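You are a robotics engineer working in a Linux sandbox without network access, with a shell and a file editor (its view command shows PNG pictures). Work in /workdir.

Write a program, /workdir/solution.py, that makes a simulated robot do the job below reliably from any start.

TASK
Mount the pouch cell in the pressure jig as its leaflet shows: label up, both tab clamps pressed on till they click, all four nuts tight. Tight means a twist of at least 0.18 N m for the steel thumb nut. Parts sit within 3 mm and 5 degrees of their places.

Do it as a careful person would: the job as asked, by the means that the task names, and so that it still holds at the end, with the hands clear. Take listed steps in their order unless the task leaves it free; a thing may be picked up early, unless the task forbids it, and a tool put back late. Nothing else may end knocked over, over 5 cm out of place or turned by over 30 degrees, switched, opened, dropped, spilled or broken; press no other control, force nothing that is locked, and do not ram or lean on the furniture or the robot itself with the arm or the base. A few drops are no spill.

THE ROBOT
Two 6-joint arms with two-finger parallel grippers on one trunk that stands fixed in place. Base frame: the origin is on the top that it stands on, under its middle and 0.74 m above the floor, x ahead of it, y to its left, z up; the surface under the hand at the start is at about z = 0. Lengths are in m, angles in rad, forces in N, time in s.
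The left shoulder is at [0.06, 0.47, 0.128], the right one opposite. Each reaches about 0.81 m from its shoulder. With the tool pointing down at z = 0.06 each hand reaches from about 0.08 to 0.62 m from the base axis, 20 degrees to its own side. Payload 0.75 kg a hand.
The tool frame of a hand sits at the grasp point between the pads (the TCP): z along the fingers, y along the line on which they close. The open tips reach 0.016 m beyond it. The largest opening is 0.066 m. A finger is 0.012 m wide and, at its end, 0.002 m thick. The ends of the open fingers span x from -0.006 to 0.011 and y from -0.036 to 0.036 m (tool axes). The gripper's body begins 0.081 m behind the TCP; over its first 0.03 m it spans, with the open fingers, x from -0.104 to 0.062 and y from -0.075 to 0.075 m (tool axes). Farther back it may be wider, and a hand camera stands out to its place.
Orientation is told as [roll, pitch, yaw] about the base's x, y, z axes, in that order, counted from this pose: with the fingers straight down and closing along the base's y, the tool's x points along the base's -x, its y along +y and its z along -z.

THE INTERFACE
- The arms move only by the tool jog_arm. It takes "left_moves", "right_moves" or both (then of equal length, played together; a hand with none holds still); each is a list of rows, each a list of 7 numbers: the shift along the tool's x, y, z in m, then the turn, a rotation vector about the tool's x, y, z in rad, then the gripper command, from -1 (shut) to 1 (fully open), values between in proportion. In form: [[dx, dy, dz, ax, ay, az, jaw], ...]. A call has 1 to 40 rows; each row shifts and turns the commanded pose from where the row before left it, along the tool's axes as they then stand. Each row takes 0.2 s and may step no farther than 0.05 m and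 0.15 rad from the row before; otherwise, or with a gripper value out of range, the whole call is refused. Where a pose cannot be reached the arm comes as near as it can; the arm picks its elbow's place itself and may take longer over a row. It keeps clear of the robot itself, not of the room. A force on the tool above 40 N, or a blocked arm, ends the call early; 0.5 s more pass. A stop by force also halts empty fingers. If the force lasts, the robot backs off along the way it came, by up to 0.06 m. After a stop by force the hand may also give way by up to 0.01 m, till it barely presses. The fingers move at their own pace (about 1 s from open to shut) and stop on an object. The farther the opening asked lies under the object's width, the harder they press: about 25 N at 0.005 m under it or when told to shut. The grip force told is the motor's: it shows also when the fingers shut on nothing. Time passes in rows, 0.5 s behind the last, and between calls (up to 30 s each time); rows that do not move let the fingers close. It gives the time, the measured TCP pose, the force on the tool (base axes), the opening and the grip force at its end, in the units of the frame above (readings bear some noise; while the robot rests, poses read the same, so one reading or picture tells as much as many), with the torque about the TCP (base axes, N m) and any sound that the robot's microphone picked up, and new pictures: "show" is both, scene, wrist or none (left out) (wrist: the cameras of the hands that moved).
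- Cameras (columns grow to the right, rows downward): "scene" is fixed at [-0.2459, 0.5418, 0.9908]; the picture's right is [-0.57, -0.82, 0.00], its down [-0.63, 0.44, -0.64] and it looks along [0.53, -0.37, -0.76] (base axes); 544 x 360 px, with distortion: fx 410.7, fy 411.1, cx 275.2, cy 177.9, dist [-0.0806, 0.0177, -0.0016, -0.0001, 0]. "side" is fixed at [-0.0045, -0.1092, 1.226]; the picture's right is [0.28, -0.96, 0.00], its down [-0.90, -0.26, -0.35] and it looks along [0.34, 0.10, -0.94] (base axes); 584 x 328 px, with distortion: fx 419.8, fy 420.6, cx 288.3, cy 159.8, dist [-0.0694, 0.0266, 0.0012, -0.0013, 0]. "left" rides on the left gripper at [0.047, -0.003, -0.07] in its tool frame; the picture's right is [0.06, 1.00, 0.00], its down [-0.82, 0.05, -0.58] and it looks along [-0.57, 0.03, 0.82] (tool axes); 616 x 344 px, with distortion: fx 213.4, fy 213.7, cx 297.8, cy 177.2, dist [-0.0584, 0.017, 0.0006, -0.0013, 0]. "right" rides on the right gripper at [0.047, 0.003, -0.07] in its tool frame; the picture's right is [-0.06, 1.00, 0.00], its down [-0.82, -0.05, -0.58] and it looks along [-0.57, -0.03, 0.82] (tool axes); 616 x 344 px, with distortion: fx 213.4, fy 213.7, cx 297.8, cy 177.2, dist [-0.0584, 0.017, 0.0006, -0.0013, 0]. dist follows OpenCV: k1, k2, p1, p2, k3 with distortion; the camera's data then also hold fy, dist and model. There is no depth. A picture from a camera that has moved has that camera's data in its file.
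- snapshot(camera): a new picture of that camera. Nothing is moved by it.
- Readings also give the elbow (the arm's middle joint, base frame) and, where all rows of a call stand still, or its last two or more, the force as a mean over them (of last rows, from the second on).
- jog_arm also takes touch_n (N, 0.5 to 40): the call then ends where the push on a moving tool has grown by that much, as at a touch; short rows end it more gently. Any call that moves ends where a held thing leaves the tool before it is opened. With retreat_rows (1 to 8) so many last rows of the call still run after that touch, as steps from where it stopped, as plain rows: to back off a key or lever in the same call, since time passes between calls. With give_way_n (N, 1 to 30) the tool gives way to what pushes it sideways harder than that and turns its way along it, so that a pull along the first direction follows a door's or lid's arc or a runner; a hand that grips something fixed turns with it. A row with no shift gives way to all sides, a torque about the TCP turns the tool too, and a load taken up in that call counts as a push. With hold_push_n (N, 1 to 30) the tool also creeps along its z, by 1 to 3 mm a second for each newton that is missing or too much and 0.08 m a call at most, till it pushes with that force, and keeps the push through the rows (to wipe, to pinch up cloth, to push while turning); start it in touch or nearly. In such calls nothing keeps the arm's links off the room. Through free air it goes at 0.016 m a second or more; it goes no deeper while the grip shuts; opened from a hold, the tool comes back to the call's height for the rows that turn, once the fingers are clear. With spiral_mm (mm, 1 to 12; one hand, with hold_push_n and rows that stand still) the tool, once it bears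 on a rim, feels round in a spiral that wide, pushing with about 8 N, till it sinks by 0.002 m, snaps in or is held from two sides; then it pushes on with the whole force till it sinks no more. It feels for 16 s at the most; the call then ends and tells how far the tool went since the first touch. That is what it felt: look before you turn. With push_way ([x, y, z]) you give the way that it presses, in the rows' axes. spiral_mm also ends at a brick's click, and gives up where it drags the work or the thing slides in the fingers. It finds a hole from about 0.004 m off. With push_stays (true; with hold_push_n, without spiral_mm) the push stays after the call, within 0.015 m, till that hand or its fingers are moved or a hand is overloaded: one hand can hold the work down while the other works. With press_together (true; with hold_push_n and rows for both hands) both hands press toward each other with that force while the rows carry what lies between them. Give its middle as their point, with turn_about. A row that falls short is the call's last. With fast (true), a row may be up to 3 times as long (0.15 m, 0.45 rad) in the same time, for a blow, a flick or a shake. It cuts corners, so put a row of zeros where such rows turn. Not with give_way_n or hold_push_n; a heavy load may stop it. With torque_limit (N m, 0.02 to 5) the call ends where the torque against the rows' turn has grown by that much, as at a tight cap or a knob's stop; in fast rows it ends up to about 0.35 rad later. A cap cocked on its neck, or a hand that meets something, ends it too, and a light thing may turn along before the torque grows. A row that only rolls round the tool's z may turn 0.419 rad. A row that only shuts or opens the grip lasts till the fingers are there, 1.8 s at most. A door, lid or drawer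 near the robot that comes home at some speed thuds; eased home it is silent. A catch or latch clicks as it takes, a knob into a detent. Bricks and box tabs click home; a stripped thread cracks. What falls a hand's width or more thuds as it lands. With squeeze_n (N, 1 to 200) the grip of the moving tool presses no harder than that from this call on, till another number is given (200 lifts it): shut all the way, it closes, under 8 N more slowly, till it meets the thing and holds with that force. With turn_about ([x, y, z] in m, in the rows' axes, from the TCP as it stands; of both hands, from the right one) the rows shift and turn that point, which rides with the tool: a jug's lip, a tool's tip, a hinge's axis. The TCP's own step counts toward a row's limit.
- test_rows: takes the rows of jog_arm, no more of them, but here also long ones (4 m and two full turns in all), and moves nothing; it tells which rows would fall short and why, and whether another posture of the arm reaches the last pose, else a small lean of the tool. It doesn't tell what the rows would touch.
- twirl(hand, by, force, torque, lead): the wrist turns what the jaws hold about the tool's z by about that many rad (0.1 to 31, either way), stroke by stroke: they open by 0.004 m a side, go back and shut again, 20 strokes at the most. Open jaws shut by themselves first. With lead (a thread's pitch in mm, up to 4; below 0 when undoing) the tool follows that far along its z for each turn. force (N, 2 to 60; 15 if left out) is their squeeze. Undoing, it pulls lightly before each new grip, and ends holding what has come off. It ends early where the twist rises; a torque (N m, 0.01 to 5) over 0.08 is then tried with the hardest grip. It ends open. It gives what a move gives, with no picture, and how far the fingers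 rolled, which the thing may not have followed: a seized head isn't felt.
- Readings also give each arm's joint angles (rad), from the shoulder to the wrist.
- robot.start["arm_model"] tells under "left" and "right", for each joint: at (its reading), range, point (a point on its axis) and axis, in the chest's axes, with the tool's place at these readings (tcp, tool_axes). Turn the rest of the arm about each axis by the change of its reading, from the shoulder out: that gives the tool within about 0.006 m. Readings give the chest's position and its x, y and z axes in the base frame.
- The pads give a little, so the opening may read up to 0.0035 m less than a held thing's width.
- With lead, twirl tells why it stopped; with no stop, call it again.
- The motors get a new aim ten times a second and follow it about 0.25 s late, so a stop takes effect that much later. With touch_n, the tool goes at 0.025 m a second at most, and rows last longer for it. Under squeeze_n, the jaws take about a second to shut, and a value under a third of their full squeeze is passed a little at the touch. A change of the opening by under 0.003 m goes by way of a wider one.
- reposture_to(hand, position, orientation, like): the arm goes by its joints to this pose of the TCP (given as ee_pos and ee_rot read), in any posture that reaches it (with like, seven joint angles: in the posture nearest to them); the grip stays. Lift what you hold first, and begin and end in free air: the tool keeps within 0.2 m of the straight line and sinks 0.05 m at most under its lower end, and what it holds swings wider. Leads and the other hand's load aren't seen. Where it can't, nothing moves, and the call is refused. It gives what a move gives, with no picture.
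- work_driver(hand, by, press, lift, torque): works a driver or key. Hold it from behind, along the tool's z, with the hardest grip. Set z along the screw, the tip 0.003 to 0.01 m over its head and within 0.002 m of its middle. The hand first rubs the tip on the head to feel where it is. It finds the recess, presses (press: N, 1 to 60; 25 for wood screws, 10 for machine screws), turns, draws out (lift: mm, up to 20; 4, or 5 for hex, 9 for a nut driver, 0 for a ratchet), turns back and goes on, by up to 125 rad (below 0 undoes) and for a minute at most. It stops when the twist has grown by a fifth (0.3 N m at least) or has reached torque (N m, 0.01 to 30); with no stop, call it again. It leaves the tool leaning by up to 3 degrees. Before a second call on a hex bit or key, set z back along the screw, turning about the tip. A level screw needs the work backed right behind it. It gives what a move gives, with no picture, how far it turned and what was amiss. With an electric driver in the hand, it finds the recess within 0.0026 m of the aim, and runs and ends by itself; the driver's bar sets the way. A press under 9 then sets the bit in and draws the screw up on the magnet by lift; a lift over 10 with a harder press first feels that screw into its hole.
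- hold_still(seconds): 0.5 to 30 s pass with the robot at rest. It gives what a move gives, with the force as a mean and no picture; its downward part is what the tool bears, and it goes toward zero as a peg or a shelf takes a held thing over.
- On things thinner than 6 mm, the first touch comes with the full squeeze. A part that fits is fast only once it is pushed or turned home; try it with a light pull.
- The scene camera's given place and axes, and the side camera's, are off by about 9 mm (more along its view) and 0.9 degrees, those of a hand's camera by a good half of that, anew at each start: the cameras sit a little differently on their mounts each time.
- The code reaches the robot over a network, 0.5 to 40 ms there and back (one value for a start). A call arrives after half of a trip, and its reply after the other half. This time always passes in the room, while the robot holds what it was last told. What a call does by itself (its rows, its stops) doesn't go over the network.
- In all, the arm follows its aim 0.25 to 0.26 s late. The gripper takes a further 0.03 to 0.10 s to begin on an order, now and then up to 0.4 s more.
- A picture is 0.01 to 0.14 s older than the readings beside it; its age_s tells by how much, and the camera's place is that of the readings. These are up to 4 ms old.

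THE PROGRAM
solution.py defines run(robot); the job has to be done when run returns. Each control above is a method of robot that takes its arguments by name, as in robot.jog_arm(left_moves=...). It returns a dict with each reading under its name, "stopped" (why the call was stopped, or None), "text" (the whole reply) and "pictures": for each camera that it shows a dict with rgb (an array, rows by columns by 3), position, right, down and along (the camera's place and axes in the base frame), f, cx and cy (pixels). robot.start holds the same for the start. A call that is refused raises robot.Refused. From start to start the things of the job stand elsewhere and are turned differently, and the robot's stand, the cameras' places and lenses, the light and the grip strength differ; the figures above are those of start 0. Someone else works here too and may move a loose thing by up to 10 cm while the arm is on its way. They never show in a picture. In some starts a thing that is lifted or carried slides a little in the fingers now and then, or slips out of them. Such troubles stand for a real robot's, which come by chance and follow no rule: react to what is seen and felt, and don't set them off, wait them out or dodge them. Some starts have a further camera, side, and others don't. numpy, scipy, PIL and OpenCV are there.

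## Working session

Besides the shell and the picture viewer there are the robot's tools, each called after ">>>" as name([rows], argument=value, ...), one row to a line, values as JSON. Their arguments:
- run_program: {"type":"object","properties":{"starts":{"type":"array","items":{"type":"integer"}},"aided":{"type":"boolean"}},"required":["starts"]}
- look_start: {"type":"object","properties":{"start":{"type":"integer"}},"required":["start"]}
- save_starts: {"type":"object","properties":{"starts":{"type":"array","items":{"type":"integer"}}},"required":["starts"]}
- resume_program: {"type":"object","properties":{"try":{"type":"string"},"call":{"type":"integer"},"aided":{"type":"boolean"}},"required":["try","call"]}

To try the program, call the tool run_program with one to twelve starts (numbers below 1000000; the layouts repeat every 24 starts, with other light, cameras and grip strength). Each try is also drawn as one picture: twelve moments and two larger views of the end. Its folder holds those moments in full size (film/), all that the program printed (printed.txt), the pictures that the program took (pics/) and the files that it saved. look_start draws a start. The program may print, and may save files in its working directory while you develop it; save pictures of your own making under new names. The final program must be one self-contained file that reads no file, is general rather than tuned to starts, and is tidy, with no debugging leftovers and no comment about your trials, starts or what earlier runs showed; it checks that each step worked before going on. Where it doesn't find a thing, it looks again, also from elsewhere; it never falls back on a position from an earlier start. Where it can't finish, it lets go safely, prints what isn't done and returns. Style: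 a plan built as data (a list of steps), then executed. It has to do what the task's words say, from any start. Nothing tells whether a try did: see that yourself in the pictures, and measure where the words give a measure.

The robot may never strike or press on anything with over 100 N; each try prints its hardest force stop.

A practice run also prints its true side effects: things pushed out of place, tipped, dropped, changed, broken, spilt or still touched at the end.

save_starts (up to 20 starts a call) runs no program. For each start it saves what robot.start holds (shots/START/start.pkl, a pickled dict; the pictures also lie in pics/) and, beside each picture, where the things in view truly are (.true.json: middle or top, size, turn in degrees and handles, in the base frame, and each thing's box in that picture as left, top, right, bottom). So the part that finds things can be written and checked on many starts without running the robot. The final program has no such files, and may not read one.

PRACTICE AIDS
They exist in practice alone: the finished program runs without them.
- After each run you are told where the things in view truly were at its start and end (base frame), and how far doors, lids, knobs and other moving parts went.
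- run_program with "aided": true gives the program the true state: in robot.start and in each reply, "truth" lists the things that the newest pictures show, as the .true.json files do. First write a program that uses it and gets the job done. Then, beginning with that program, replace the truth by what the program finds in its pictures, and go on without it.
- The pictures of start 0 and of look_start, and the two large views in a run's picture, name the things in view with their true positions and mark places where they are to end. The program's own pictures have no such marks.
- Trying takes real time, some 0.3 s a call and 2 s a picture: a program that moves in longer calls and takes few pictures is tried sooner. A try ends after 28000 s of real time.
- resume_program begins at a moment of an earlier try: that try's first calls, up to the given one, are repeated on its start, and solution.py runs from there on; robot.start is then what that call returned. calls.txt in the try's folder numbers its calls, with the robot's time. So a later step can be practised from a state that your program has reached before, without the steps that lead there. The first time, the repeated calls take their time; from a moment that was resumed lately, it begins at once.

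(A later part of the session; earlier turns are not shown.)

```bash
cd /workdir && sed -n 520,1130p solution.py | head -c 29500
```

```text
                 Pinch((0, 5, 9), 2, 18), Pinch((0, -6, 4.5), 2, 27))
CLAMP_WAYS = ((0, -25), (0, 90), (0, -90), (1, 90), (1, -90), (0, 180))
SIDE_PINCHES = (*[Pinch((0, y, 5.5), 0, 50, mounts=False) for y in (-24, -17, 17, 24)],
                *[Pinch((x, 0, 5.5), 1, 60, mounts=False) for x in (-13, 0, 13)])
KNOB_PINCHES = (Pinch((0, 0, 15), None, 22),)
NUT_PINCH = Pinch((0, 0, 7), None, 28, ahead=3)
MAT = Kind("kit mat", 1, mat_shape(), 2 * np.pi)
JIG = Kind("jig base", 1, jig_shape(), 2 * np.pi, foot=3.5 * MM)
TOP_PLATE = Kind("top plate", 1, plate_shape("black", "yellow", 30), np.pi, KNOB_PINCHES)
PRESSURE_PLATE = Kind("pressure plate", 1, plate_shape("metal", "metal", 27), np.pi, KNOB_PINCHES)
# The cell is let go with its thin tabs dipped toward the terminals, so that they come down gently.
CELL = Kind("pouch cell", 1, cell_shape(), 2 * np.pi, (Pinch((0, 0, 7.7), 0, 50, ahead=0.8), *SIDE_PINCHES),
            dip=5 * DEG)
PAD = Kind("silicone pad", 2, Shape(block("orange", span(0, 24.9), span(0, 29.9), (0.4, 7.7))), np.pi,
           (Pinch((0, 0, 4.8), 0, 50, ahead=0.8), *SIDE_PINCHES), flips=True)
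RED_CLAMP = Kind("red tab clamp", 1, clamp_shape("red"), 2 * np.pi, CLAMP_PINCHES, CLAMP_WAYS)
BLACK_CLAMP = Kind("black tab clamp", 1, clamp_shape("black"), 2 * np.pi, CLAMP_PINCHES, CLAMP_WAYS)
SPRING = Kind("spring", 4, spring_shape(), 0, (Pinch((0, 0, 15), None, 16), Pinch((0, 0, 15), 2, 30)),
              ((0, 0), (0, 90)), flips=True)
NUT = Kind("thumb nut", 4, nut_shape(), 0, (NUT_PINCH, Pinch((0, 0, 7), 2, 14)), ((0, 0), (0, 33), (0, 90), (0, 180)))
KINDS = [JIG, TOP_PLATE, PRESSURE_PLATE, CELL, PAD, RED_CLAMP, SPRING, BLACK_CLAMP, NUT]


# ---------------------------------------------------------------- camera

class Rig:
    """Where the tool and its camera truly are for given joint readings."""

    MOUNT = twist(np.array([0.04729, -0.00281, -0.07007, -0.4899, -0.4619, 1.4595]))

    def __init__(self, start):
        self.kinematics = Kinematics(start)
        self.gains = np.ones(3, np.float32)
        self.stand = np.eye(4)
        self.adopt(np.zeros(12))
        shot = start["pictures"][HAND]
        self.lens = np.array([[shot["f"], 0, shot["cx"] - 0.5], [0, shot["fy"], shot["cy"] - 0.5], [0, 0, 1]])
        self.size = shot["rgb"].shape[1::-1]
        self.maps = cv2.initUndistortRectifyMap(
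            self.lens, np.array(shot["dist"]), None, self.lens, self.size, cv2.CV_32FC1)
        grid = np.dstack(np.meshgrid(*map(range, self.size)))
        self.pixel_rays = np.float32(self.rays(grid.reshape(-1, 2))).reshape(*grid.shape[:2], 3)

    def adopt(self, errors):
        self.errors = errors
        self.mount = twist(errors[6:]) @ self.MOUNT
        self.masks = {}

    def tool(self, q):
        return self.stand @ self.kinematics.forward(q + self.errors[:6])

    def joints(self, pose, margin=0.12):
        q = self.kinematics.solve(inverse(self.stand) @ pose, margin)
        return None if q is None else q - self.errors[:6]

    def rays(self, pixels):
        return unit(np.c_[pixels, np.ones(len(pixels))] @ np.linalg.inv(self.lens).T)

    def beside_fingers(self, opening_mm):
        """Mask of the pixels that the fingers leave free."""
        if opening_mm not in self.masks:
            mask = np.zeros(self.size[::-1], np.uint8)
            mask[3:-3, 3:-3] = 255
            rim = 4 if self.errors.any() else 24
            for piece in fingers(opening_mm).pieces:
                image = carry(inverse(self.mount), piece.points) @ self.lens.T
                image = image[image[:, 2] > 0.004]
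                outline = cv2.convexHull((image[:, :2] / image[:, 2:]).round().astype(np.int32))
                cv2.fillConvexPoly(mask, outline, 0)
                cv2.polylines(mask, [outline], True, 0, rim)
            self.masks[opening_mm] = mask
        return self.masks[opening_mm]

    def balance(self, views):
        """Sets the colour gains so that the mat shows in its own colour."""
        colours = np.vstack([view.rgb[view.open_pixels() > 0][::7] for view in views]).astype(float)
        red, green, blue = colours.T
        self.gains = np.float32(MAT_RGB / np.median(colours[(blue > 1.25 * red) & (green > 1.15 * red)], axis=0))

    def hsv(self, rgb):
        hsv = cv2.cvtColor(np.float32(rgb * self.gains), cv2.COLOR_RGB2HSV)
        hsv[..., 0] -= 360 * (hsv[..., 0] > 300)
        return hsv


class View:
    """An undistorted picture of the hand camera with the readings it was taken at."""

    def __init__(self, rig, reply):
        self.rig = rig
        self.q = rig.kinematics.read(reply)
        self.opening = reply[HAND + "_opening"]
        self.rgb = cv2.remap(reply["pictures"][HAND]["rgb"], *rig.maps, cv2.INTER_CUBIC)
        self.place()

    def tints(self):
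        """For each pixel, how like each colour it is, from 0 to 255; a hole is darker than all round it."""
        hsv = self.rig.hsv(self.rgb)
        tints = {colour: likeness(hsv, ranges) for colour, ranges in COLOURS.items()}
        filled = cv2.morphologyEx(hsv[..., 2], cv2.MORPH_CLOSE, np.ones((15, 15)))
        tints["hole"] = np.maximum(tints["hole"], np.clip(3 * (0.88 - hsv[..., 2] / (filled + 1)), 0, 1))
        return np.uint8(255 * cv2.merge(list(tints.values())))

    def place(self):
        self.tool = self.rig.tool(self.q)
        self.camera = self.tool @ self.rig.mount
        self.eye = self.camera[:3, 3]
        self.projection = self.rig.lens @ inverse(self.camera)[:3]

    def open_pixels(self):
        return self.rig.beside_fingers(round(self.opening / MM))

    def pixels(self, points):
        """Where points show, and whether that is in the picture and clear of the fingers."""
        projection = self.projection
        image = points @ projection[:, :3].T + projection[:, 3]
        pixels = image[:, :2] / np.maximum(image[:, 2:], 1e-3)
        column, row = np.clip(pixels, 0, np.array(self.rig.size) - 1).round().astype(int).T
        return pixels, (image[:, 2] > 0.02) & (self.open_pixels()[row, column] > 0)

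    def sample(self, pixels):
        flat = pixels.reshape(len(pixels), -1, 2).astype(np.float32)
        colours = cv2.remap(self.rgb, flat, None, cv2.INTER_CUBIC, borderMode=cv2.BORDER_REPLICATE)
        return colours.reshape(*pixels.shape[:-1], 3).astype(np.float32)

    def features(self):
        """Rays and descriptors of keypoints, found in the picture as seen from straight above."""
        lens = np.array([[260.0, 0, 400], [0, 260, 400], [0, 0, 1]])
        upright = lens @ about(0, np.pi) @ self.camera[:3, :3] @ np.linalg.inv(self.rig.lens)
        grey = cv2.warpPerspective(cv2.cvtColor(self.rgb, cv2.COLOR_RGB2GRAY), upright, (800, 800),
                                   flags=cv2.INTER_CUBIC, borderMode=cv2.BORDER_REPLICATE)
        mask = cv2.erode(cv2.warpPerspective(self.open_pixels(), upright, (800, 800)), np.ones((9, 9)))
        points, marks = cv2.SIFT_create(1200, contrastThreshold=0.015,
                                        enable_precise_upscale=True).detectAndCompute(grey, mask)
        pixels = cv2.perspectiveTransform(np.array([[p.pt for p in points]]), np.linalg.inv(upright))[0]
        headings = np.array([p.angle for p in points]) * DEG
        return self.rig.rays(pixels), headings, np.sqrt(marks / marks.sum(1, keepdims=True))


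def match_features(views):
    """Pairs of rays that show the same spot: both view numbers and both rays."""
    features = [view.features() for view in views]
    pairs = []
    for i, j in itertools.combinations(range(len(views)), 2):
        if length(views[i].eye - views[j].eye) < 0.02:
            continue
        (rays_a, headings_a, marks_a), (rays_b, headings_b, marks_b) = features[i], features[j]
        unlike = 1 - marks_a @ marks_b.T
        nearest = unlike.argmin(1)
        two = np.partition(unlike, 1, axis=1)
        sure = ((unlike.argmin(0)[nearest] == np.arange(len(nearest))) & (two[:, 0] < 0.55 * two[:, 1])
                & (np.abs(wrap(headings_a - headings_b[nearest])) < 0.5))
        pairs += [(i, j, a, b) for a, b in zip(rays_a[sure], rays_b[nearest[sure]])]
    return [np.array(column) for column in zip(*pairs)]


# ---------------------------------------------------------------- fitting shapes to pictures

@dataclass
class Edges:
    """What was met on search lines across a shape's visible edge points."""
    points: np.ndarray
    pixels: np.ndarray
    across: np.ndarray      # each line's direction in the picture
    slopes: np.ndarray      # pixels along the line per shift and turn of the shape
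    offsets: np.ndarray     # where on the line the picture has edges
    support: np.ndarray     # how clear each of them is, with the right colour inside
    pull: np.ndarray        # the same, but less where that colour goes on outside


def in_sight(view, points, blockers):
    """Pixels of points, and which of them none of the (shape, pose) blockers hides."""
    pixels, seen = view.pixels(points)
    ahead = unit(points - view.eye)
    for shape, pose in blockers:
        away = pose[:3, 3] - view.eye
        near = seen & (away @ away - (ahead @ away) ** 2 < shape.size ** 2)
        if near.any():
            back = inverse(pose)
            seen[near] = ~shape.hides(carry(back, points[near]), carry(back, view.eye))
    return pixels, seen


def find_edges(view, shape, pose, blockers, reach):
    """Searches `reach` pixels either way across each visible edge point."""
    shape, eye = shape.looks(pose), carry(inverse(pose), view.eye)
    outline = shape.outline(eye)
    points = carry(pose, outline)
    pixels, seen = in_sight(view, points, [(shape, pose), *blockers])
    normals = np.cross(unit(outline - eye), shape.tangents)
    seen &= length(normals) > 0.2
    if not seen.any():
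        return None
    outward = np.where((normals * (outline - shape.middles)).sum(1, keepdims=True) < 0, -1, 1)
    contour = (np.einsum("nij,nj->ni", shape.flanks, eye - outline).prod(1) < 0)[seen, None]
    points, pixels, normals = points[seen], pixels[seen], (outward * normals)[seen] @ pose[:3, :3].T
    across = normals @ view.camera[:3, :2]
    gain = view.rig.lens[0, 0] / ((points - view.eye) @ view.camera[:3, 2] * length(across))
    slopes = gain[:, None] * np.c_[normals, np.cross(points - pose[:3, 3], normals)]

    across = unit(across)
    steps = np.arange(-2 * reach - 3, 2 * reach + 4) / 2
    lanes = (across[:, ::-1] * [-1, 1])[:, None] * np.array([-1.0, 0, 1])[:, None]
    strips = view.sample((pixels[:, None] + lanes)[:, :, None] + across[:, None, None] * steps[:, None])
    profile = strips.mean(1)
    change = ((profile[:, 3:-1] - profile[:, 1:-3]) ** 2 - (strips[:, 2] - strips[:, 0])[:, 2:-2] ** 2).mean(2)
    strength = np.sqrt(np.maximum(change, 0))
    before, peak, after = strength[:, :-2], strength[:, 1:-1], strength[:, 2:]
    offsets = steps[3:-3] + np.clip(0.25 * (after - before) / np.maximum(2 * peak - before - after, 1e-6), -1, 1)
    contrast = (peak / (2.5 + 0.04 * profile[:, 3:-3].mean(2))) ** 2 * (peak > before) * (peak >= after)
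    painted = likeness(view.rig.hsv(profile), shape.paints[seen, None])
    support = contrast / (1 + contrast) * (0.25 + 0.75 * np.where(
        contour, painted[:, :-6], np.maximum(painted[:, :-6], painted[:, 6:])))
    return Edges(points, pixels, across, slopes, offsets, support, support * (1 - 0.65 * painted[:, 6:]))


def edges_in(views, shape, pose, blockers, reach):
    return [edges for view in views if (edges := find_edges(view, shape, pose, blockers, reach))]


def doubt_of(sideways_mm, up_mm, tilt_deg, turn_deg):
    """Covariance of a pose, as shift and turn in base axes."""
    return np.diag(np.r_[MM * np.array([sideways_mm, sideways_mm, up_mm]),
                         DEG * np.array([tilt_deg, tilt_deg, turn_deg])] ** 2)


def fit(shape, pose, views, blockers, doubt, reaches=(6, 3, 2)):
    """The pose near the given one at which the shape's edges lie on those of the pictures."""
    guess, firmness = pose, np.linalg.inv(doubt)
    for reach in reaches:
        found = edges_in(views, shape, pose, blockers, reach)
        if not found:
            break
        slopes, offsets, pull = (np.vstack([getattr(edges, name) for edges in found])
                                 for name in ("slopes", "offsets", "pull"))
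        strayed = np.r_[(pose - guess)[:3, 3], rotvec(pose[:3, :3] @ guess[:3, :3].T)]
        change = np.zeros(6)
        for width in np.geomspace(reach / 2, max(0.5, reach / 6), 8):
            shares = pull * np.exp(-0.5 * ((offsets - (slopes @ change)[:, None]) / width) ** 2)
            total = shares.sum(1) + 1e-9
            weighted = slopes.T * total / (total + 0.3) / (2 * width) ** 2
            change = np.linalg.solve(weighted @ slopes + firmness,
                                     weighted @ ((shares * offsets).sum(1) / total) - firmness @ strayed)
        pose = frame(pose[:3, 3] + change[:3], rot(change[3:]) @ pose[:3, :3])
    return pose


def edge_agreement(shape, pose, views, blockers):
    """How well the pictures show the shape's edges at a pose, from 0 to 1."""
    found = edges_in(views, shape, pose, blockers, 2)
    met = sum((edges.support * np.exp(-0.5 * (edges.offsets / 0.8) ** 2)).max(1).sum() for edges in found)
    return met / max(30, 5 + sum(len(edges.points) for edges in found))


def agreement(shape, pose, views, blockers):
    """How well the pictures show the shape's edges and colours at a pose, from 0 to 1."""
    shape = shape.looks(pose)
    names, numbers = np.unique(shape.colours, return_inverse=True)
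    channels = np.array([list(COLOURS).index(name) for name in names])
    counts, right = np.full(len(names), 1e-6), np.zeros(len(names))
    for view in views:
        pixels, seen = in_sight(view, carry(pose, shape.spots), [(shape, pose), *blockers])
        column, row = pixels[seen].round().astype(int).T
        counts += np.bincount(numbers[seen], minlength=len(names))
        right += np.bincount(numbers[seen], view.tints[row, column, channels[numbers[seen]]] / 255, len(names))
    coloured = np.exp(np.average(np.log(0.1 + 0.9 * right / counts), weights=np.sqrt(counts)))
    return coloured * edge_agreement(shape, pose, views, blockers)


def clearly_best(found):
    """The first of some (score, pose) pairs, unless another one is clearly better."""
    best = max(found, key=first)
    return best if best[0] > 1.25 * found[0][0] else found[0]


def calibrate(rig, views, matches, anchor=None):
    """Finds the joint and mount errors under which the rays of matched features meet.

    An anchor, a (shape, pose) of known size, fixes the scale better. Gives the number of features that agree.
    """
    first, second, rays_a, rays_b = matches
    marks = []
    for view in views if anchor else []:
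        if edges := find_edges(view, *anchor, [], 2):
            best = np.argmax(edges.pull / (1 + edges.offsets ** 2), axis=1)[:, None]
            clear = np.take_along_axis(edges.support, best, 1)[:, 0] > 0.5
            pixels = edges.pixels + edges.across * np.take_along_axis(edges.offsets, best, 1)
            marks.append((view, edges.points[clear], pixels[clear], edges.across[clear]))

    def misses(errors):
        rig.adopt(errors[:12])
        for each in views:
            each.place()
        cameras = np.array([each.camera for each in views])
        a = np.einsum("nij,nj->ni", cameras[first, :3, :3], rays_a)
        b = np.einsum("nij,nj->ni", cameras[second, :3, :3], rays_b)
        base = cameras[second, :3, 3] - cameras[first, :3, 3]
        across_a, across_b = np.cross(base, a), np.cross(base, b)
        gaps = [rig.lens[0, 0] * (across_a * b).sum(1) / np.hypot(length(across_a), length(across_b))]
        for each, points, seen_at, across in marks:
            image = carry(each.projection @ twist(errors[12:]), points)
            gaps.append(0.4 * ((image[:, :2] / image[:, 2:] - seen_at) * across).sum(1))
        return np.concatenate(gaps)

    doubt = np.array([0.002, 0.03, 0.03, 0.06, 0.05, 0.05] + [0.004] * 3 + [0.007] * 3 + [0.1] * 6)
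    errors = np.r_[rig.errors, np.zeros(6)]
    for scale in [*np.geomspace(12, 0.35, 0 if anchor else 16), *[0.35] * 5]:
        miss = misses(errors)
        slope = np.array([misses(errors + step) - miss for step in 1e-6 * np.eye(18)]) / 1e-6
        weighted = slope / (scale * (1 + (miss / (2 * scale)) ** 2)) ** 2
        errors = errors - np.linalg.solve(weighted @ slope.T + np.diag(doubt ** -2),
                                          weighted @ miss + errors / doubt ** 2)
    return np.count_nonzero(np.abs(misses(errors)[:len(first)]) < 0.6)


# ---------------------------------------------------------------- searching

class Evidence:
    """For a grid of points over the table: how far the views agree on each colour there."""

    CELL, LAYER, RIM = 2 * MM, 3 * MM, 50

    def __init__(self, views, low, high, ledge=MAT_TOP):
        """Covers the parts that stand between the corners `low` and `high`, on anything up to the ledge's height."""
        self.low = np.array(low)
        self.floors = np.arange(0, ledge + MM, 2 * self.LAYER)
        self.layers = 2 * len(self.floors) + 10
        columns, rows = ((np.array(high) - low) / self.CELL).astype(int) + 1
        self.places = self.low + self.CELL * np.dstack(np.meshgrid(range(columns), range(rows)))
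        sums = np.zeros((self.layers, rows, columns, len(COLOURS)), np.float32)
        for view in views:
            steepness = np.maximum(-view.rig.pixel_rays @ np.float32(view.camera[2, :3]), 0)
            weight = (view.open_pixels() > 0) * steepness ** 4 * np.float32(0.25 / view.eye[2]) ** 2
            planes = view.tints * weight[..., None]
            for level, layer in enumerate(sums):
                grid = [[self.CELL, 0, low[0]], [0, self.CELL, low[1]], [0, 0, level * self.LAYER], [0, 0, 1]]
                layer += cv2.warpPerspective(planes, view.projection @ grid, (columns, rows),
                                             flags=cv2.INTER_LINEAR | cv2.WARP_INVERSE_MAP)
        total = sums[..., list(COLOURS).index("mirror")] / 255 + 0.02
        self.shares = {colour: np.pad(np.uint8(sums[..., i] / total), [(0, 0)] + 2 * [(self.RIM, self.RIM)])
                       for i, colour in enumerate(COLOURS)}

    def mean(self, colour, points):
        """For each place: the mean share of the colour at these offsets from it."""
        rows, columns = self.places.shape[:2]
        total = np.zeros((rows, columns), np.uint16)
        for x, y, z in np.round(points / [self.CELL, self.CELL, self.LAYER]).astype(int) + [self.RIM, self.RIM, 0]:
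            total += self.shares[colour][min(max(z, 0), self.layers - 1), y:y + rows, x:x + columns]
        return total / np.float32(255 * len(points))

    def match(self, shape, pose):
        """For each place: how like the shape, lying so, the colours are."""
        seen = ~shape.hides(shape.spots, carry(inverse(pose), 10 * UP))
        spots, colours = carry(pose, shape.spots[seen]), shape.colours[seen]
        names, counts = np.unique(colours, return_counts=True)
        weights = np.float32(counts ** 0.3 / (counts ** 0.3).sum())
        score = np.prod([(self.mean(name, thinned(spots[colours == name], 50)) + 0.02) ** weight
                         for name, weight in zip(names, weights)], axis=0)
        outline, main = carry(pose, shape.skin), names[counts.argmax()]
        around = outline[np.argmax(outline @ spokes(12).T, axis=0)] + 7 * MM * spokes(12)
        around[:, 2] = outline[:, 2].max()
        if main == "metal":     # so is the table; only the mat sets it off
            return score * (1 + 0.7 * self.mean("mat", around) ** 3)
        return score * (1 - 0.8 * self.mean(main, around))

    def proposals(self, kind, free, count):
        """Groups of likely poses at the `count` likeliest of the free places."""
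        peaks = []
        for rest, floor in itertools.product(kind.rests(), self.floors):
            pose = shifted(rest, floor * UP)
            score = cv2.GaussianBlur(self.match(kind.shape.looks(pose), pose), (0, 0), 0.6) * free
            for _ in range(count):
                _, best, _, (x, y) = cv2.minMaxLoc(score)
                peaks.append((best, self.places[y, x], shifted(pose, [*self.places[y, x], 0])))
                cv2.circle(score, (x, y), 7, 0, -1)
        groups = []
        for best, place, pose in sorted(peaks, key=lambda peak: -peak[0]):
            poses = next((poses for middle, poses in groups if length(middle - place) < 14 * MM), None)
            if poses is not None:
                poses.append(pose)
            elif best > 0.15:
                groups.append((place, [pose]))
        return [poses for _, poses in groups[:count]]

    def mat_poses(self):
        """Both ways in which the mat can lie on the largest patch of its colour."""
        blue = cv2.morphologyEx(np.uint8(self.mean("mat", MAT_TOP * UP[None]) > 0.5), cv2.MORPH_OPEN, np.ones((5, 5)))
        outlines = cv2.findContours(blue, cv2.RETR_EXTERNAL, cv2.CHAIN_APPROX_SIMPLE)[0]
        if not outlines:
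            raise Trouble("the kit mat is not in sight")
        middle, (width, depth), degrees = cv2.minAreaRect(max(outlines, key=cv2.contourArea))
        return [frame([*(self.low + self.CELL * np.array(middle)), 0],
                      about(2, (degrees + 90 * (width > depth) + flip) * DEG)) for flip in (0, 180)]


def thinned(points, count):
    return points[np.random.default_rng(0).permutation(len(points))[:count]]


@dataclass(eq=False)
class Body:
    kind: Kind
    pose: np.ndarray
    score: float = 0.0
    seat: np.ndarray = None     # once mounted, its pose on the jig

    @property
    def middle(self):
        return carry(self.pose, self.kind.shape.middle)

    @property
    def skin(self):
        return carry(self.pose, self.kind.shape.skin)

    def distance(self, points):
        return self.kind.shape.distance(carry(inverse(self.pose), points))

    def holds(self, point):
        return self.distance(point[None])[0] < 2 * MM


class Bench:
    """What is known to lie where."""

    FAINT, CONVINCING, CERTAIN = 0.13, 0.2, 0.38     # degrees of agreement with the pictures

    def __init__(self, mat, shoulder):
        self.mat = mat
        self.bodies = [mat, Body(Kind("robot", 1, robot_shape(shoulder), 2 * np.pi), np.eye(4))]
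        self.mishaps = []       # tool poses that were aimed for when something went wrong

    def loose(self, kind):
        return [body for body in self.bodies if body.kind is kind and body.seat is None]

    def missing(self, kind):
        return kind.count - sum(body.kind is kind for body in self.bodies)

    def near(self, place, reach, *but):
        """(shape, pose) of the bodies that come within reach of a place."""
        return [(body.kind.shape, body.pose) for body in self.bodies
                if body not in but and length((body.pose[:3, 3] - place)[:2]) < reach + body.kind.shape.size]

    def shown(self, body, views):
        return agreement(body.kind.shape, body.pose, views, self.near(body.middle, 0.06, body))

    def floor(self, points):
        """The height of the table or the mat under points."""
        return MAT_TOP * (np.abs(carry(inverse(self.mat.pose), points)[..., :2]) < MAT_HALF).all(-1)

    def hover(self, kind, pose):
        """How far a part at this pose is above what it should rest on."""
        skin = carry(pose, kind.shape.skin)
        floor = np.min([self.floor(skin + 2 * MM * aside) for aside in spokes(4)], axis=0)
        return (skin[:, 2] - floor).min() - kind.foot

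    def laid_flat(self, kind, pose):
        """The nearest pose in which the part lies in one of its usual ways."""
        ups = [pose[:3, :3] @ kind.lying(*way)[2, :3] for way in kind.ways]
        middle = carry(pose, kind.shape.middle)
        pose = frame(middle, rot(np.cross(max(ups, key=lambda up: up[2]), UP))) @ shifted(pose, -middle)
        return shifted(pose, -self.hover(kind, pose) * UP)

    def trust(self, places):
        """Less than 1 behind the mat, where the leaflet stands with its pictures of the parts."""
        return np.where((places - self.mat.pose[:2, 3]) @ self.mat.pose[:2, 0] > MAT_HALF[0] + 0.03, 0.7, 1.0)

    def plausible(self, kind, pose, others):
        """From 0 to 1: whether a part at this pose rests on the floor or on others, and is not sunk into them."""
        skin = carry(pose, kind.shape.skin)
        gaps = np.min([skin[:, 2] + MM, *(shape.distance(carry(inverse(at), skin)) for shape, at in others)], axis=0)
        hover = self.hover(kind, pose)
        if kind.shape.looks(pose) is kind.shape:        # a nut on its rim would roll off other things
            hover = min(hover, max(gaps.min(), 0))
        return self.trust(pose[:2, 3]) * ((gaps < -1.5 * MM).mean() < 0.3) / (1 + (hover / (5 * MM)) ** 2)

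    def examine(self, kind, poses, views, on_floor=True):
        """The resting body that fits best, starting from the first few poses or, while in doubt, from all."""
        others = self.near(poses[0][:3, 3], 0.06)
        tried, best = [], Body(kind, poses[0], -1.0)
        for pose in poses:
            pose = shifted(pose, -on_floor * self.hover(kind, pose) * UP)
            if len(tried) > 2 * len(kind.ways) and not self.FAINT < best.score < self.CERTAIN:
                break
            if any(alike(kind, pose, other) for other in tried):
                continue
            tried.append(pose)
            free = kind.righted(fit(kind.shape, pose, views, others, doubt_of(5, 2.5, 8, 12)))
            flat = fit(kind.shape, self.laid_flat(kind, free), views, others, doubt_of(3, 0.3, 0.4, 8), (3, 2))
            for fitted, credit in ((free, 0.93), (flat, 1.0)):
                score = credit * self.plausible(kind, fitted, others) * agreement(kind.shape, fitted, views, others)
                if score > best.score:
                    best = Body(kind, kind.righted(fitted), score)
        return best

    def sided(self, nut, views):
        """A nut with the side up that the pictures show; from above, only the rim of its collar tells."""
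        def worth(body):
            return body.score + 0.6 * (body.pose[2, 2] < -0.5) * edge_agreement(collar_shape(), body.pose, views, [])

        return max(nut, self.examine(NUT, [NUT.overturned(nut.pose)], views, on_floor=False), key=worth)

    def search(self, kind, evidence, views):
        """Adds those of a kind that are still missing, as far as the views show them."""
        missing = self.missing(kind)
        if not missing:
            return
        free = self.trust(evidence.places)
        for body in self.bodies:
            for piece in body.kind.shape.pieces[body.kind is MAT:]:
                cells = (carry(body.pose, piece.points)[:, :2] - evidence.low) / evidence.CELL
                cv2.fillConvexPoly(free, cv2.convexHull(cells.round().astype(np.int32)), 0)
        found = []
        for count, poses in enumerate(evidence.proposals(kind, free, 4 * missing + 8)):
            if count > missing and sum(body.score > self.CERTAIN for body in found) >= missing:
                break
            body = self.examine(kind, poses, best_views(views, carry(poses[0], kind.shape.spots), 4))
            same = [other for other in found if other.holds(body.middle)]
            found = [other for other in found if other not in same] + [max([body, *same], key=score_of)]
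        sure = [body for body in found if body.score > self.CONVINCING and self.is_new(body)]
        self.bodies += sorted(sure, key=score_of)[-missing:]
        for doubtful in sorted(filter(self.is_new, found), key=score_of, reverse=True)[:2]:
            if self.missing(kind):
                around = free * (length(evidence.places - doubtful.middle[:2]) < 0.025)
                self.bodies += self.ransack(kind, evidence.proposals(kind, around, 3),
                                            best_views(views, doubtful.skin, 4), self.CONVINCING)

    def is_new(self, body):
        return not any(other.holds(body.middle) for other in self.bodies[1:])

    def rummage(self, kind, host, views):
        """The body of a kind that has fallen on another one, if there is one."""
        evidence = Evidence(views, host.middle[:2] - 0.11, host.middle[:2] + 0.11, host.skin[:, 2].max() + 3 * MM)
        free = length(evidence.places - host.middle[:2]) < 0.1
        for twin in self.bodies:
            if twin.kind is kind and not kind.period:
                free &= length(evidence.places - twin.middle[:2]) > 12 * MM
        return self.ransack(kind, evidence.proposals(kind, free, 5), views, 1.4 * self.CONVINCING)

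    def ransack(self, kind, groups, views, least):
        """The best body near groups of poses, at whatever slant it lies, if its score is above the least."""
        chance = np.random.default_rng(round(views[0].eye[0] * 1e6) % 1000)

        def tumbled(pose, spread):
            middle = carry(pose, kind.shape.middle)
            others = self.near(middle, 0.1)
            shift, turn = spread * chance.normal(size=(2, 3)) * [[12 * MM, 12 * MM, 25 * MM], [0.7, 0.7, 0.5]]
            pose = fit(kind.shape, frame(middle + shift, rot(turn)) @ shifted(pose, -middle), views, others,
                       doubt_of(15, 20, 25, 25), (24, 12, 6, 3) if kind.shape.size > 35 * MM else (10, 5, 2))
            body = Body(kind, pose, self.plausible(kind, pose, others
```

View /workdir/v/a.png

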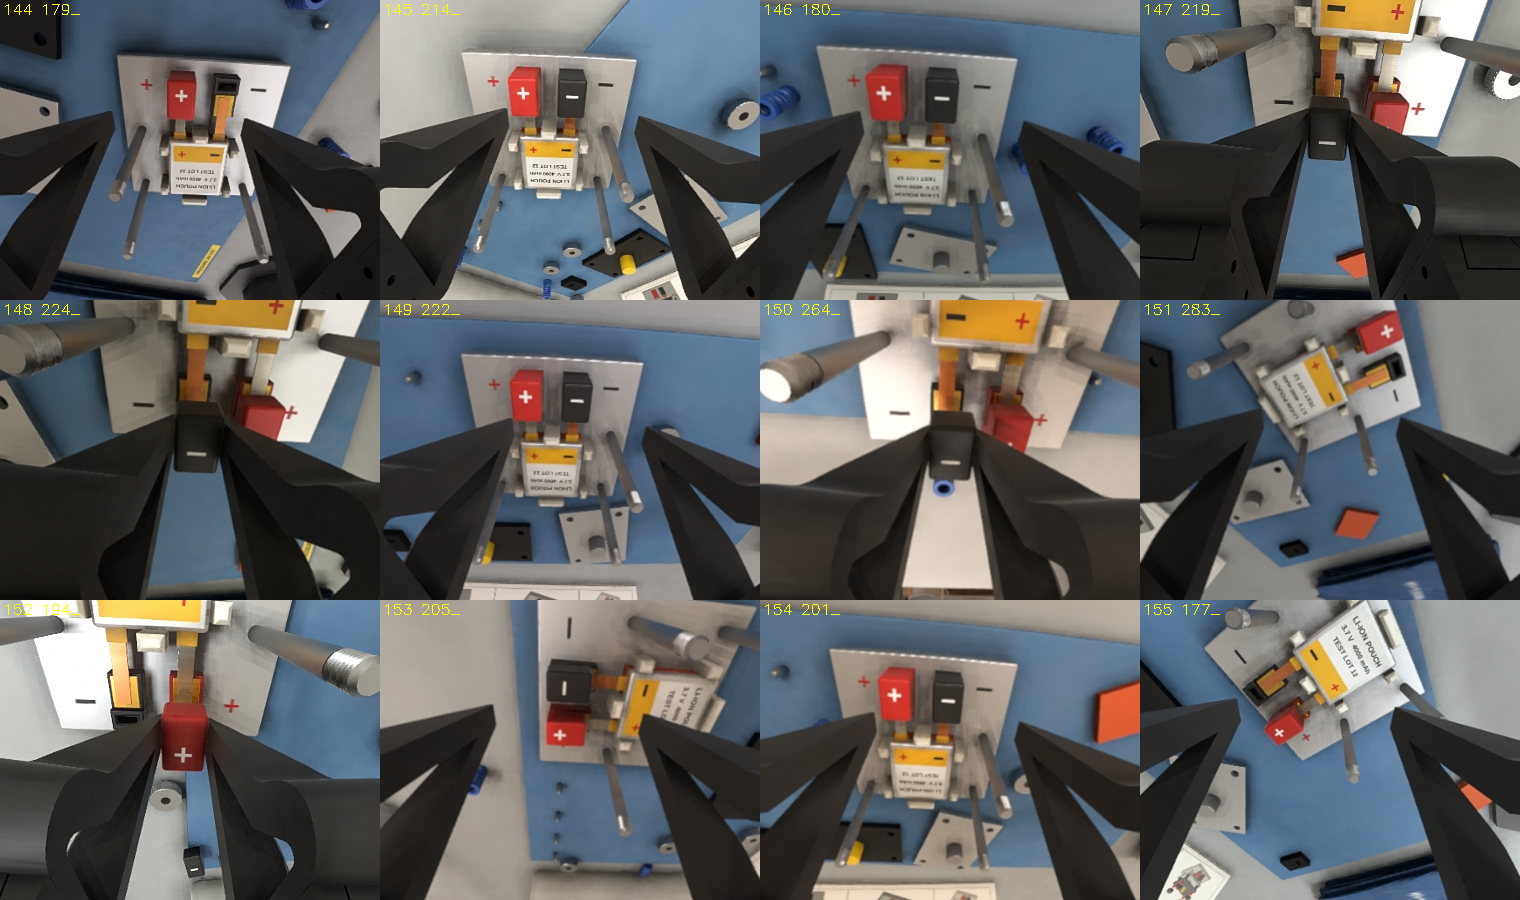

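View /workdir/v/c.png

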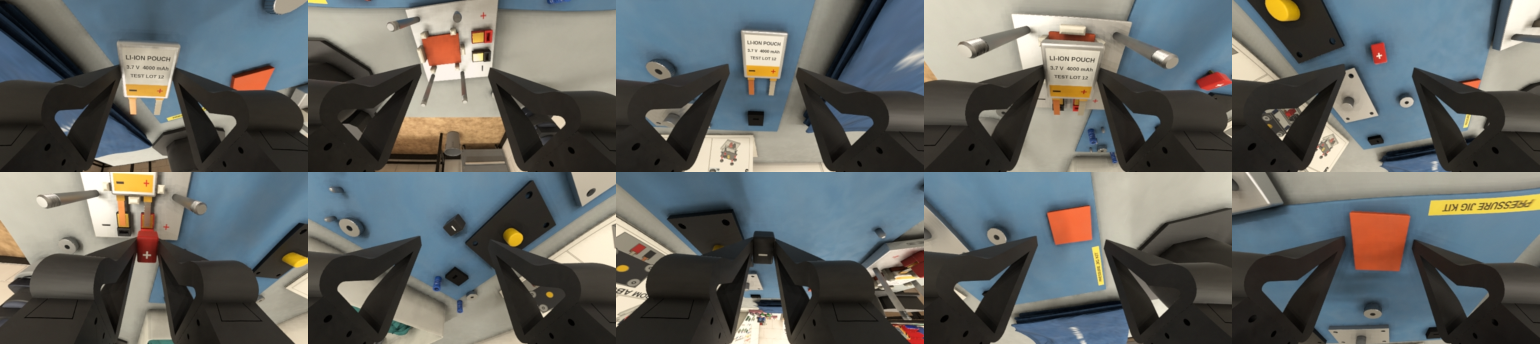

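View /workdir/runs/045_start151/film.png

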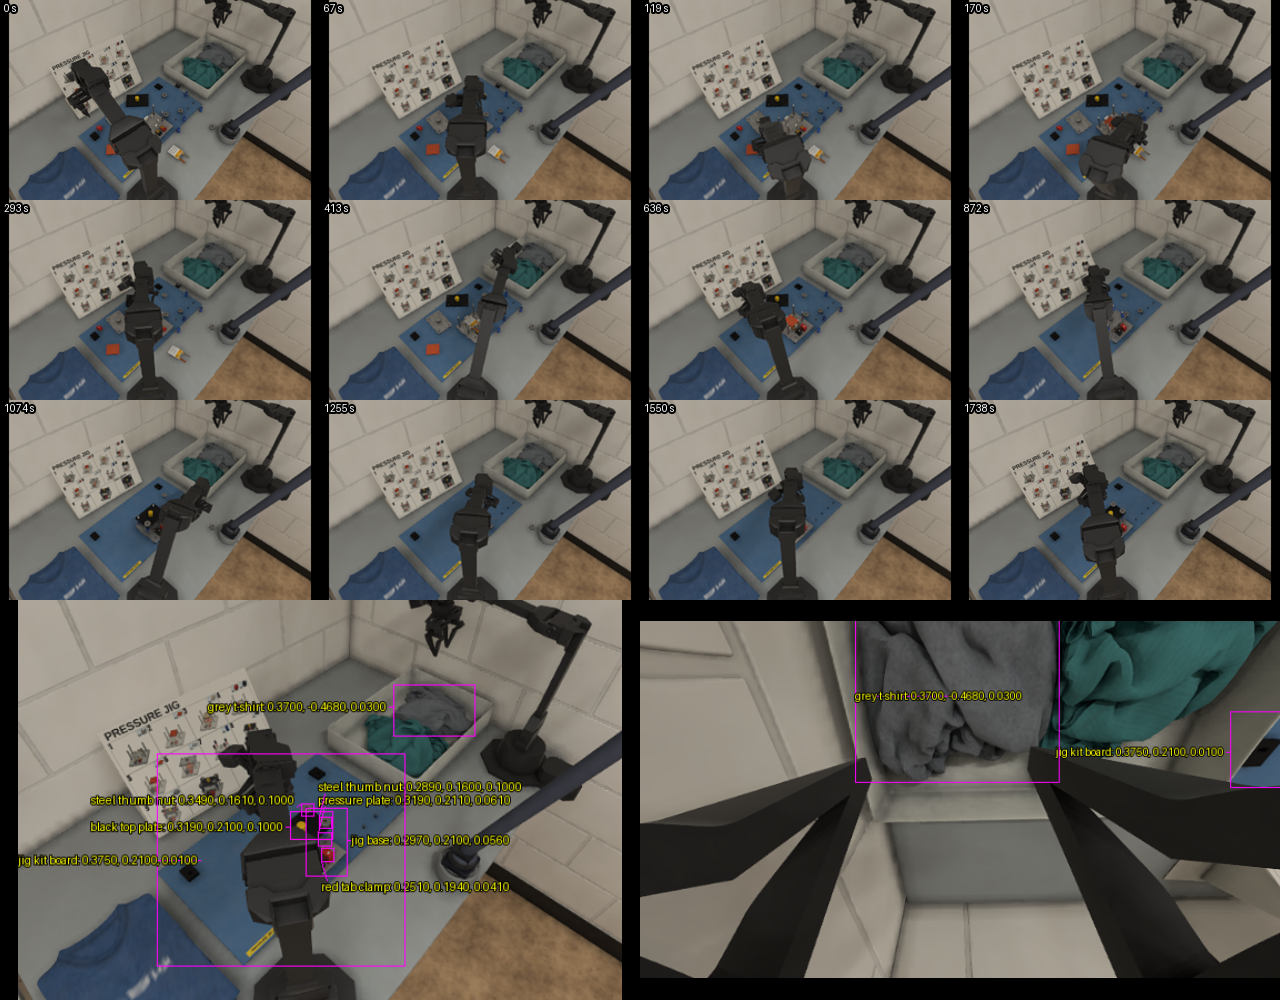

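```bash
cd /workdir && grep -n -i -E "truth|open\(.*['\"]|pickle|imwrite|np\.(load|save)|time\.sleep|trial|earlier run|start [0-9]|debug|todo" solution.py; echo ---; grep -n "print(" solution.py; echo ---; grep -n "#" solution.py | grep -v -- "-----" | cut -c1-170; cmp solution.py runs/045_start155/solution.py && echo identical
```

```text
---
2141:                return print(f"All four nuts resist a twist of {torque:.2f} N m.")
2190:        print(f"{words}: {trouble}")
2212:    print("Not done: " + "; ".join(step.words for step in steps) if steps else "The cell is mounted.")
---
184:# Ranges of hue (degrees), saturation and brightness in a picture balanced on the blue mat.
216:    planes: np.ndarray      # bounding planes; none for a flat mark
217:    points: np.ndarray      # points on the edges
218:    tangents: np.ndarray    # the edge's direction at each point
219:    flanks: np.ndarray      # the normals of the two faces that meet there
220:    radii: np.ndarray       # not zero for a point of a cylinder's axis that stands for its side
221:    spots: np.ndarray       # points on the faces
466:    axis: int               # the part's axis along which they close; None for any way across something round
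468:    ahead: float = 3.5      # where the point comes on the tool's x axis
469:    mounts: bool = True     # whether the part can be mounted when held so
477:    period: float               # the turn about its z axis after which it is the same again; 0 if round
479:    ways: tuple = ((0, 0),)     # the ways it can lie, the handiest first, as (axis, degrees) from upright
480:    foot: float = 0.0           # how far its lowest edge is above what it stands on
481:    flips: bool = False         # whether it is the same upside down
482:    dip: float = 0.0            # it is brought to its seat tipped by this angle about its x axis
530:# The cell is let go with its thin tabs dipped toward the terminals, so that they come down gently.
684:    across: np.ndarray      # each line's direction in the picture
685:    slopes: np.ndarray      # pixels along the line per shift and turn of the shape
686:    offsets: np.ndarray     # where on the line the picture has edges
687:    support: np.ndarray     # how clear each of them is, with the right colour inside
688:    pull: np.ndarray        # the same, but less where that colour goes on outside
882:        if main == "metal":     # so is the table; only the mat sets it off
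925:    seat: np.ndarray = None     # once mounted, its pose on the jig
945:    FAINT, CONVINCING, CERTAIN = 0.13, 0.2, 0.38     # degrees of agreement with the pictures
950:        self.mishaps = []       # tool poses that were aimed for when something went wrong
992:        if kind.shape.looks(pose) is kind.shape:        # a nut on its rim would roll off other things
1117:POKING = 0.004              # the opening with which the fingertips press on something
1120:SQUEEZE = 0.008             # so far under a part's width the fingers press their hardest
1121:SWAY = 0.07                 # the hand is given this much more room for each metre behind the fingers
1122:WAIST_ROOM = 0.075          # the open hand is kept this far from the arm's upright axis,
1123:FOOT_ROOM = 0.115, 0.093    # out of a drum of this radius and height round it,
1124:TRUNK_ROOM = 0.055, 0.085   # and out of another one round the foot of the camera pole
1125:LEAFLET_SLANT = 60 * DEG    # it leans back from somewhere behind the mat
1126:CLUTTER_HEIGHT = 0.085      # allowed for on either side of the mat
1131:    taking: np.ndarray      # the tool's pose in the part's frame before the fingers close
1132:    hold: np.ndarray        # the same once they have closed and drawn the part square
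1134:    gape: float             # the opening with which the fingers come down
1135:    end: np.ndarray         # the part's pose where it is let go
1136:    cost: float             # how awkward it is to take the part so
1280:        if not others or kind is NUT:       # a flat part that is let go on its edge at a slant tips over by itself
1358:    # For each joint, in rad: a fixed share and a share for each metre of reach.
1361:    STIFFNESS = np.array([280, 280, 280, 100, 100, 18])     # N m a rad
1367:        self.aim = None             # the joint angles now commanded
1368:        self.goal = None            # where the last move was meant to take the tool
1369:        self.bias = np.zeros(6)     # by how much the tool has lately had to be aimed off, as shift and turn
1370:        self.strength = 0.0         # the hardest that the fingers have squeezed
1371:        self.catches = 0            # how many catches have been heard to take and not to let go again
1507:# Poses from which the table is surveyed: bearing and reach from the shoulder, height, turn, pitch and roll.
1515:ALOOF = 0.18                # so high over the jig the hand is clear even of a plate that stands up between the posts
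1517:# Shifts toward the shoulder and tilts that may bring a pose within reach, the mildest first.
1521:# Ways in which a part may have slid between the fingertips, in the tool frame; the first is not at all.
1533:        self.held = None        # the body between the fingers
1535:        self.fallen = None      # the body that has left the fingers, till the jig has been searched for it
1584:        if length(self.arm.bias[:3]) > 6 * MM:      # near its own body the robot cuts rows short without a word
1797:GUIDE_MOUTH = 22 * MM       # over the base; from there the guides lead a pad or the cell down
1798:LOWEST_TIP = 20.3 * MM      # with the fingertips any lower, the wide-open fingers come down on the posts
1800:LEAD_IN = 3.5 * MM          # the bare tip of a post, over which a nut slides
1802:# Ways in which the jig may have been pushed; the first is not at all.
1805:WOUND = 2.75                # how far the wrist rolls either way in a stroke
1806:SLACK = 4.0                 # so many rad short of the top plate a nut is left until all are on
1807:SNUG = 0.12                 # N m
1808:TIGHT = 0.19, 0.25          # N m: the least that passes, and what is aimed for if the fingers have the strength
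1809:GRIP_LEVER = 0.0102         # the twist at which the fingers slip on a nut, for each newton of their squeeze
1817:        self.unsure = None          # the part last brought to the jig and its seat, till it is seen to sit there
1818:        self.bites = {}             # for the nuts that resist: the wrist's angle at which the fingers catch the knurl
2063:        if abs(off[2]) > 1.8 * MM:      # for less, the count of turns tells its height better
2095:            # The wrist overruns the stop and comes back, which may undo the nut a little.
2159:    action: object      # a method of Fitter; it raises Trouble unless it sees or feels that it has worked
identical
```

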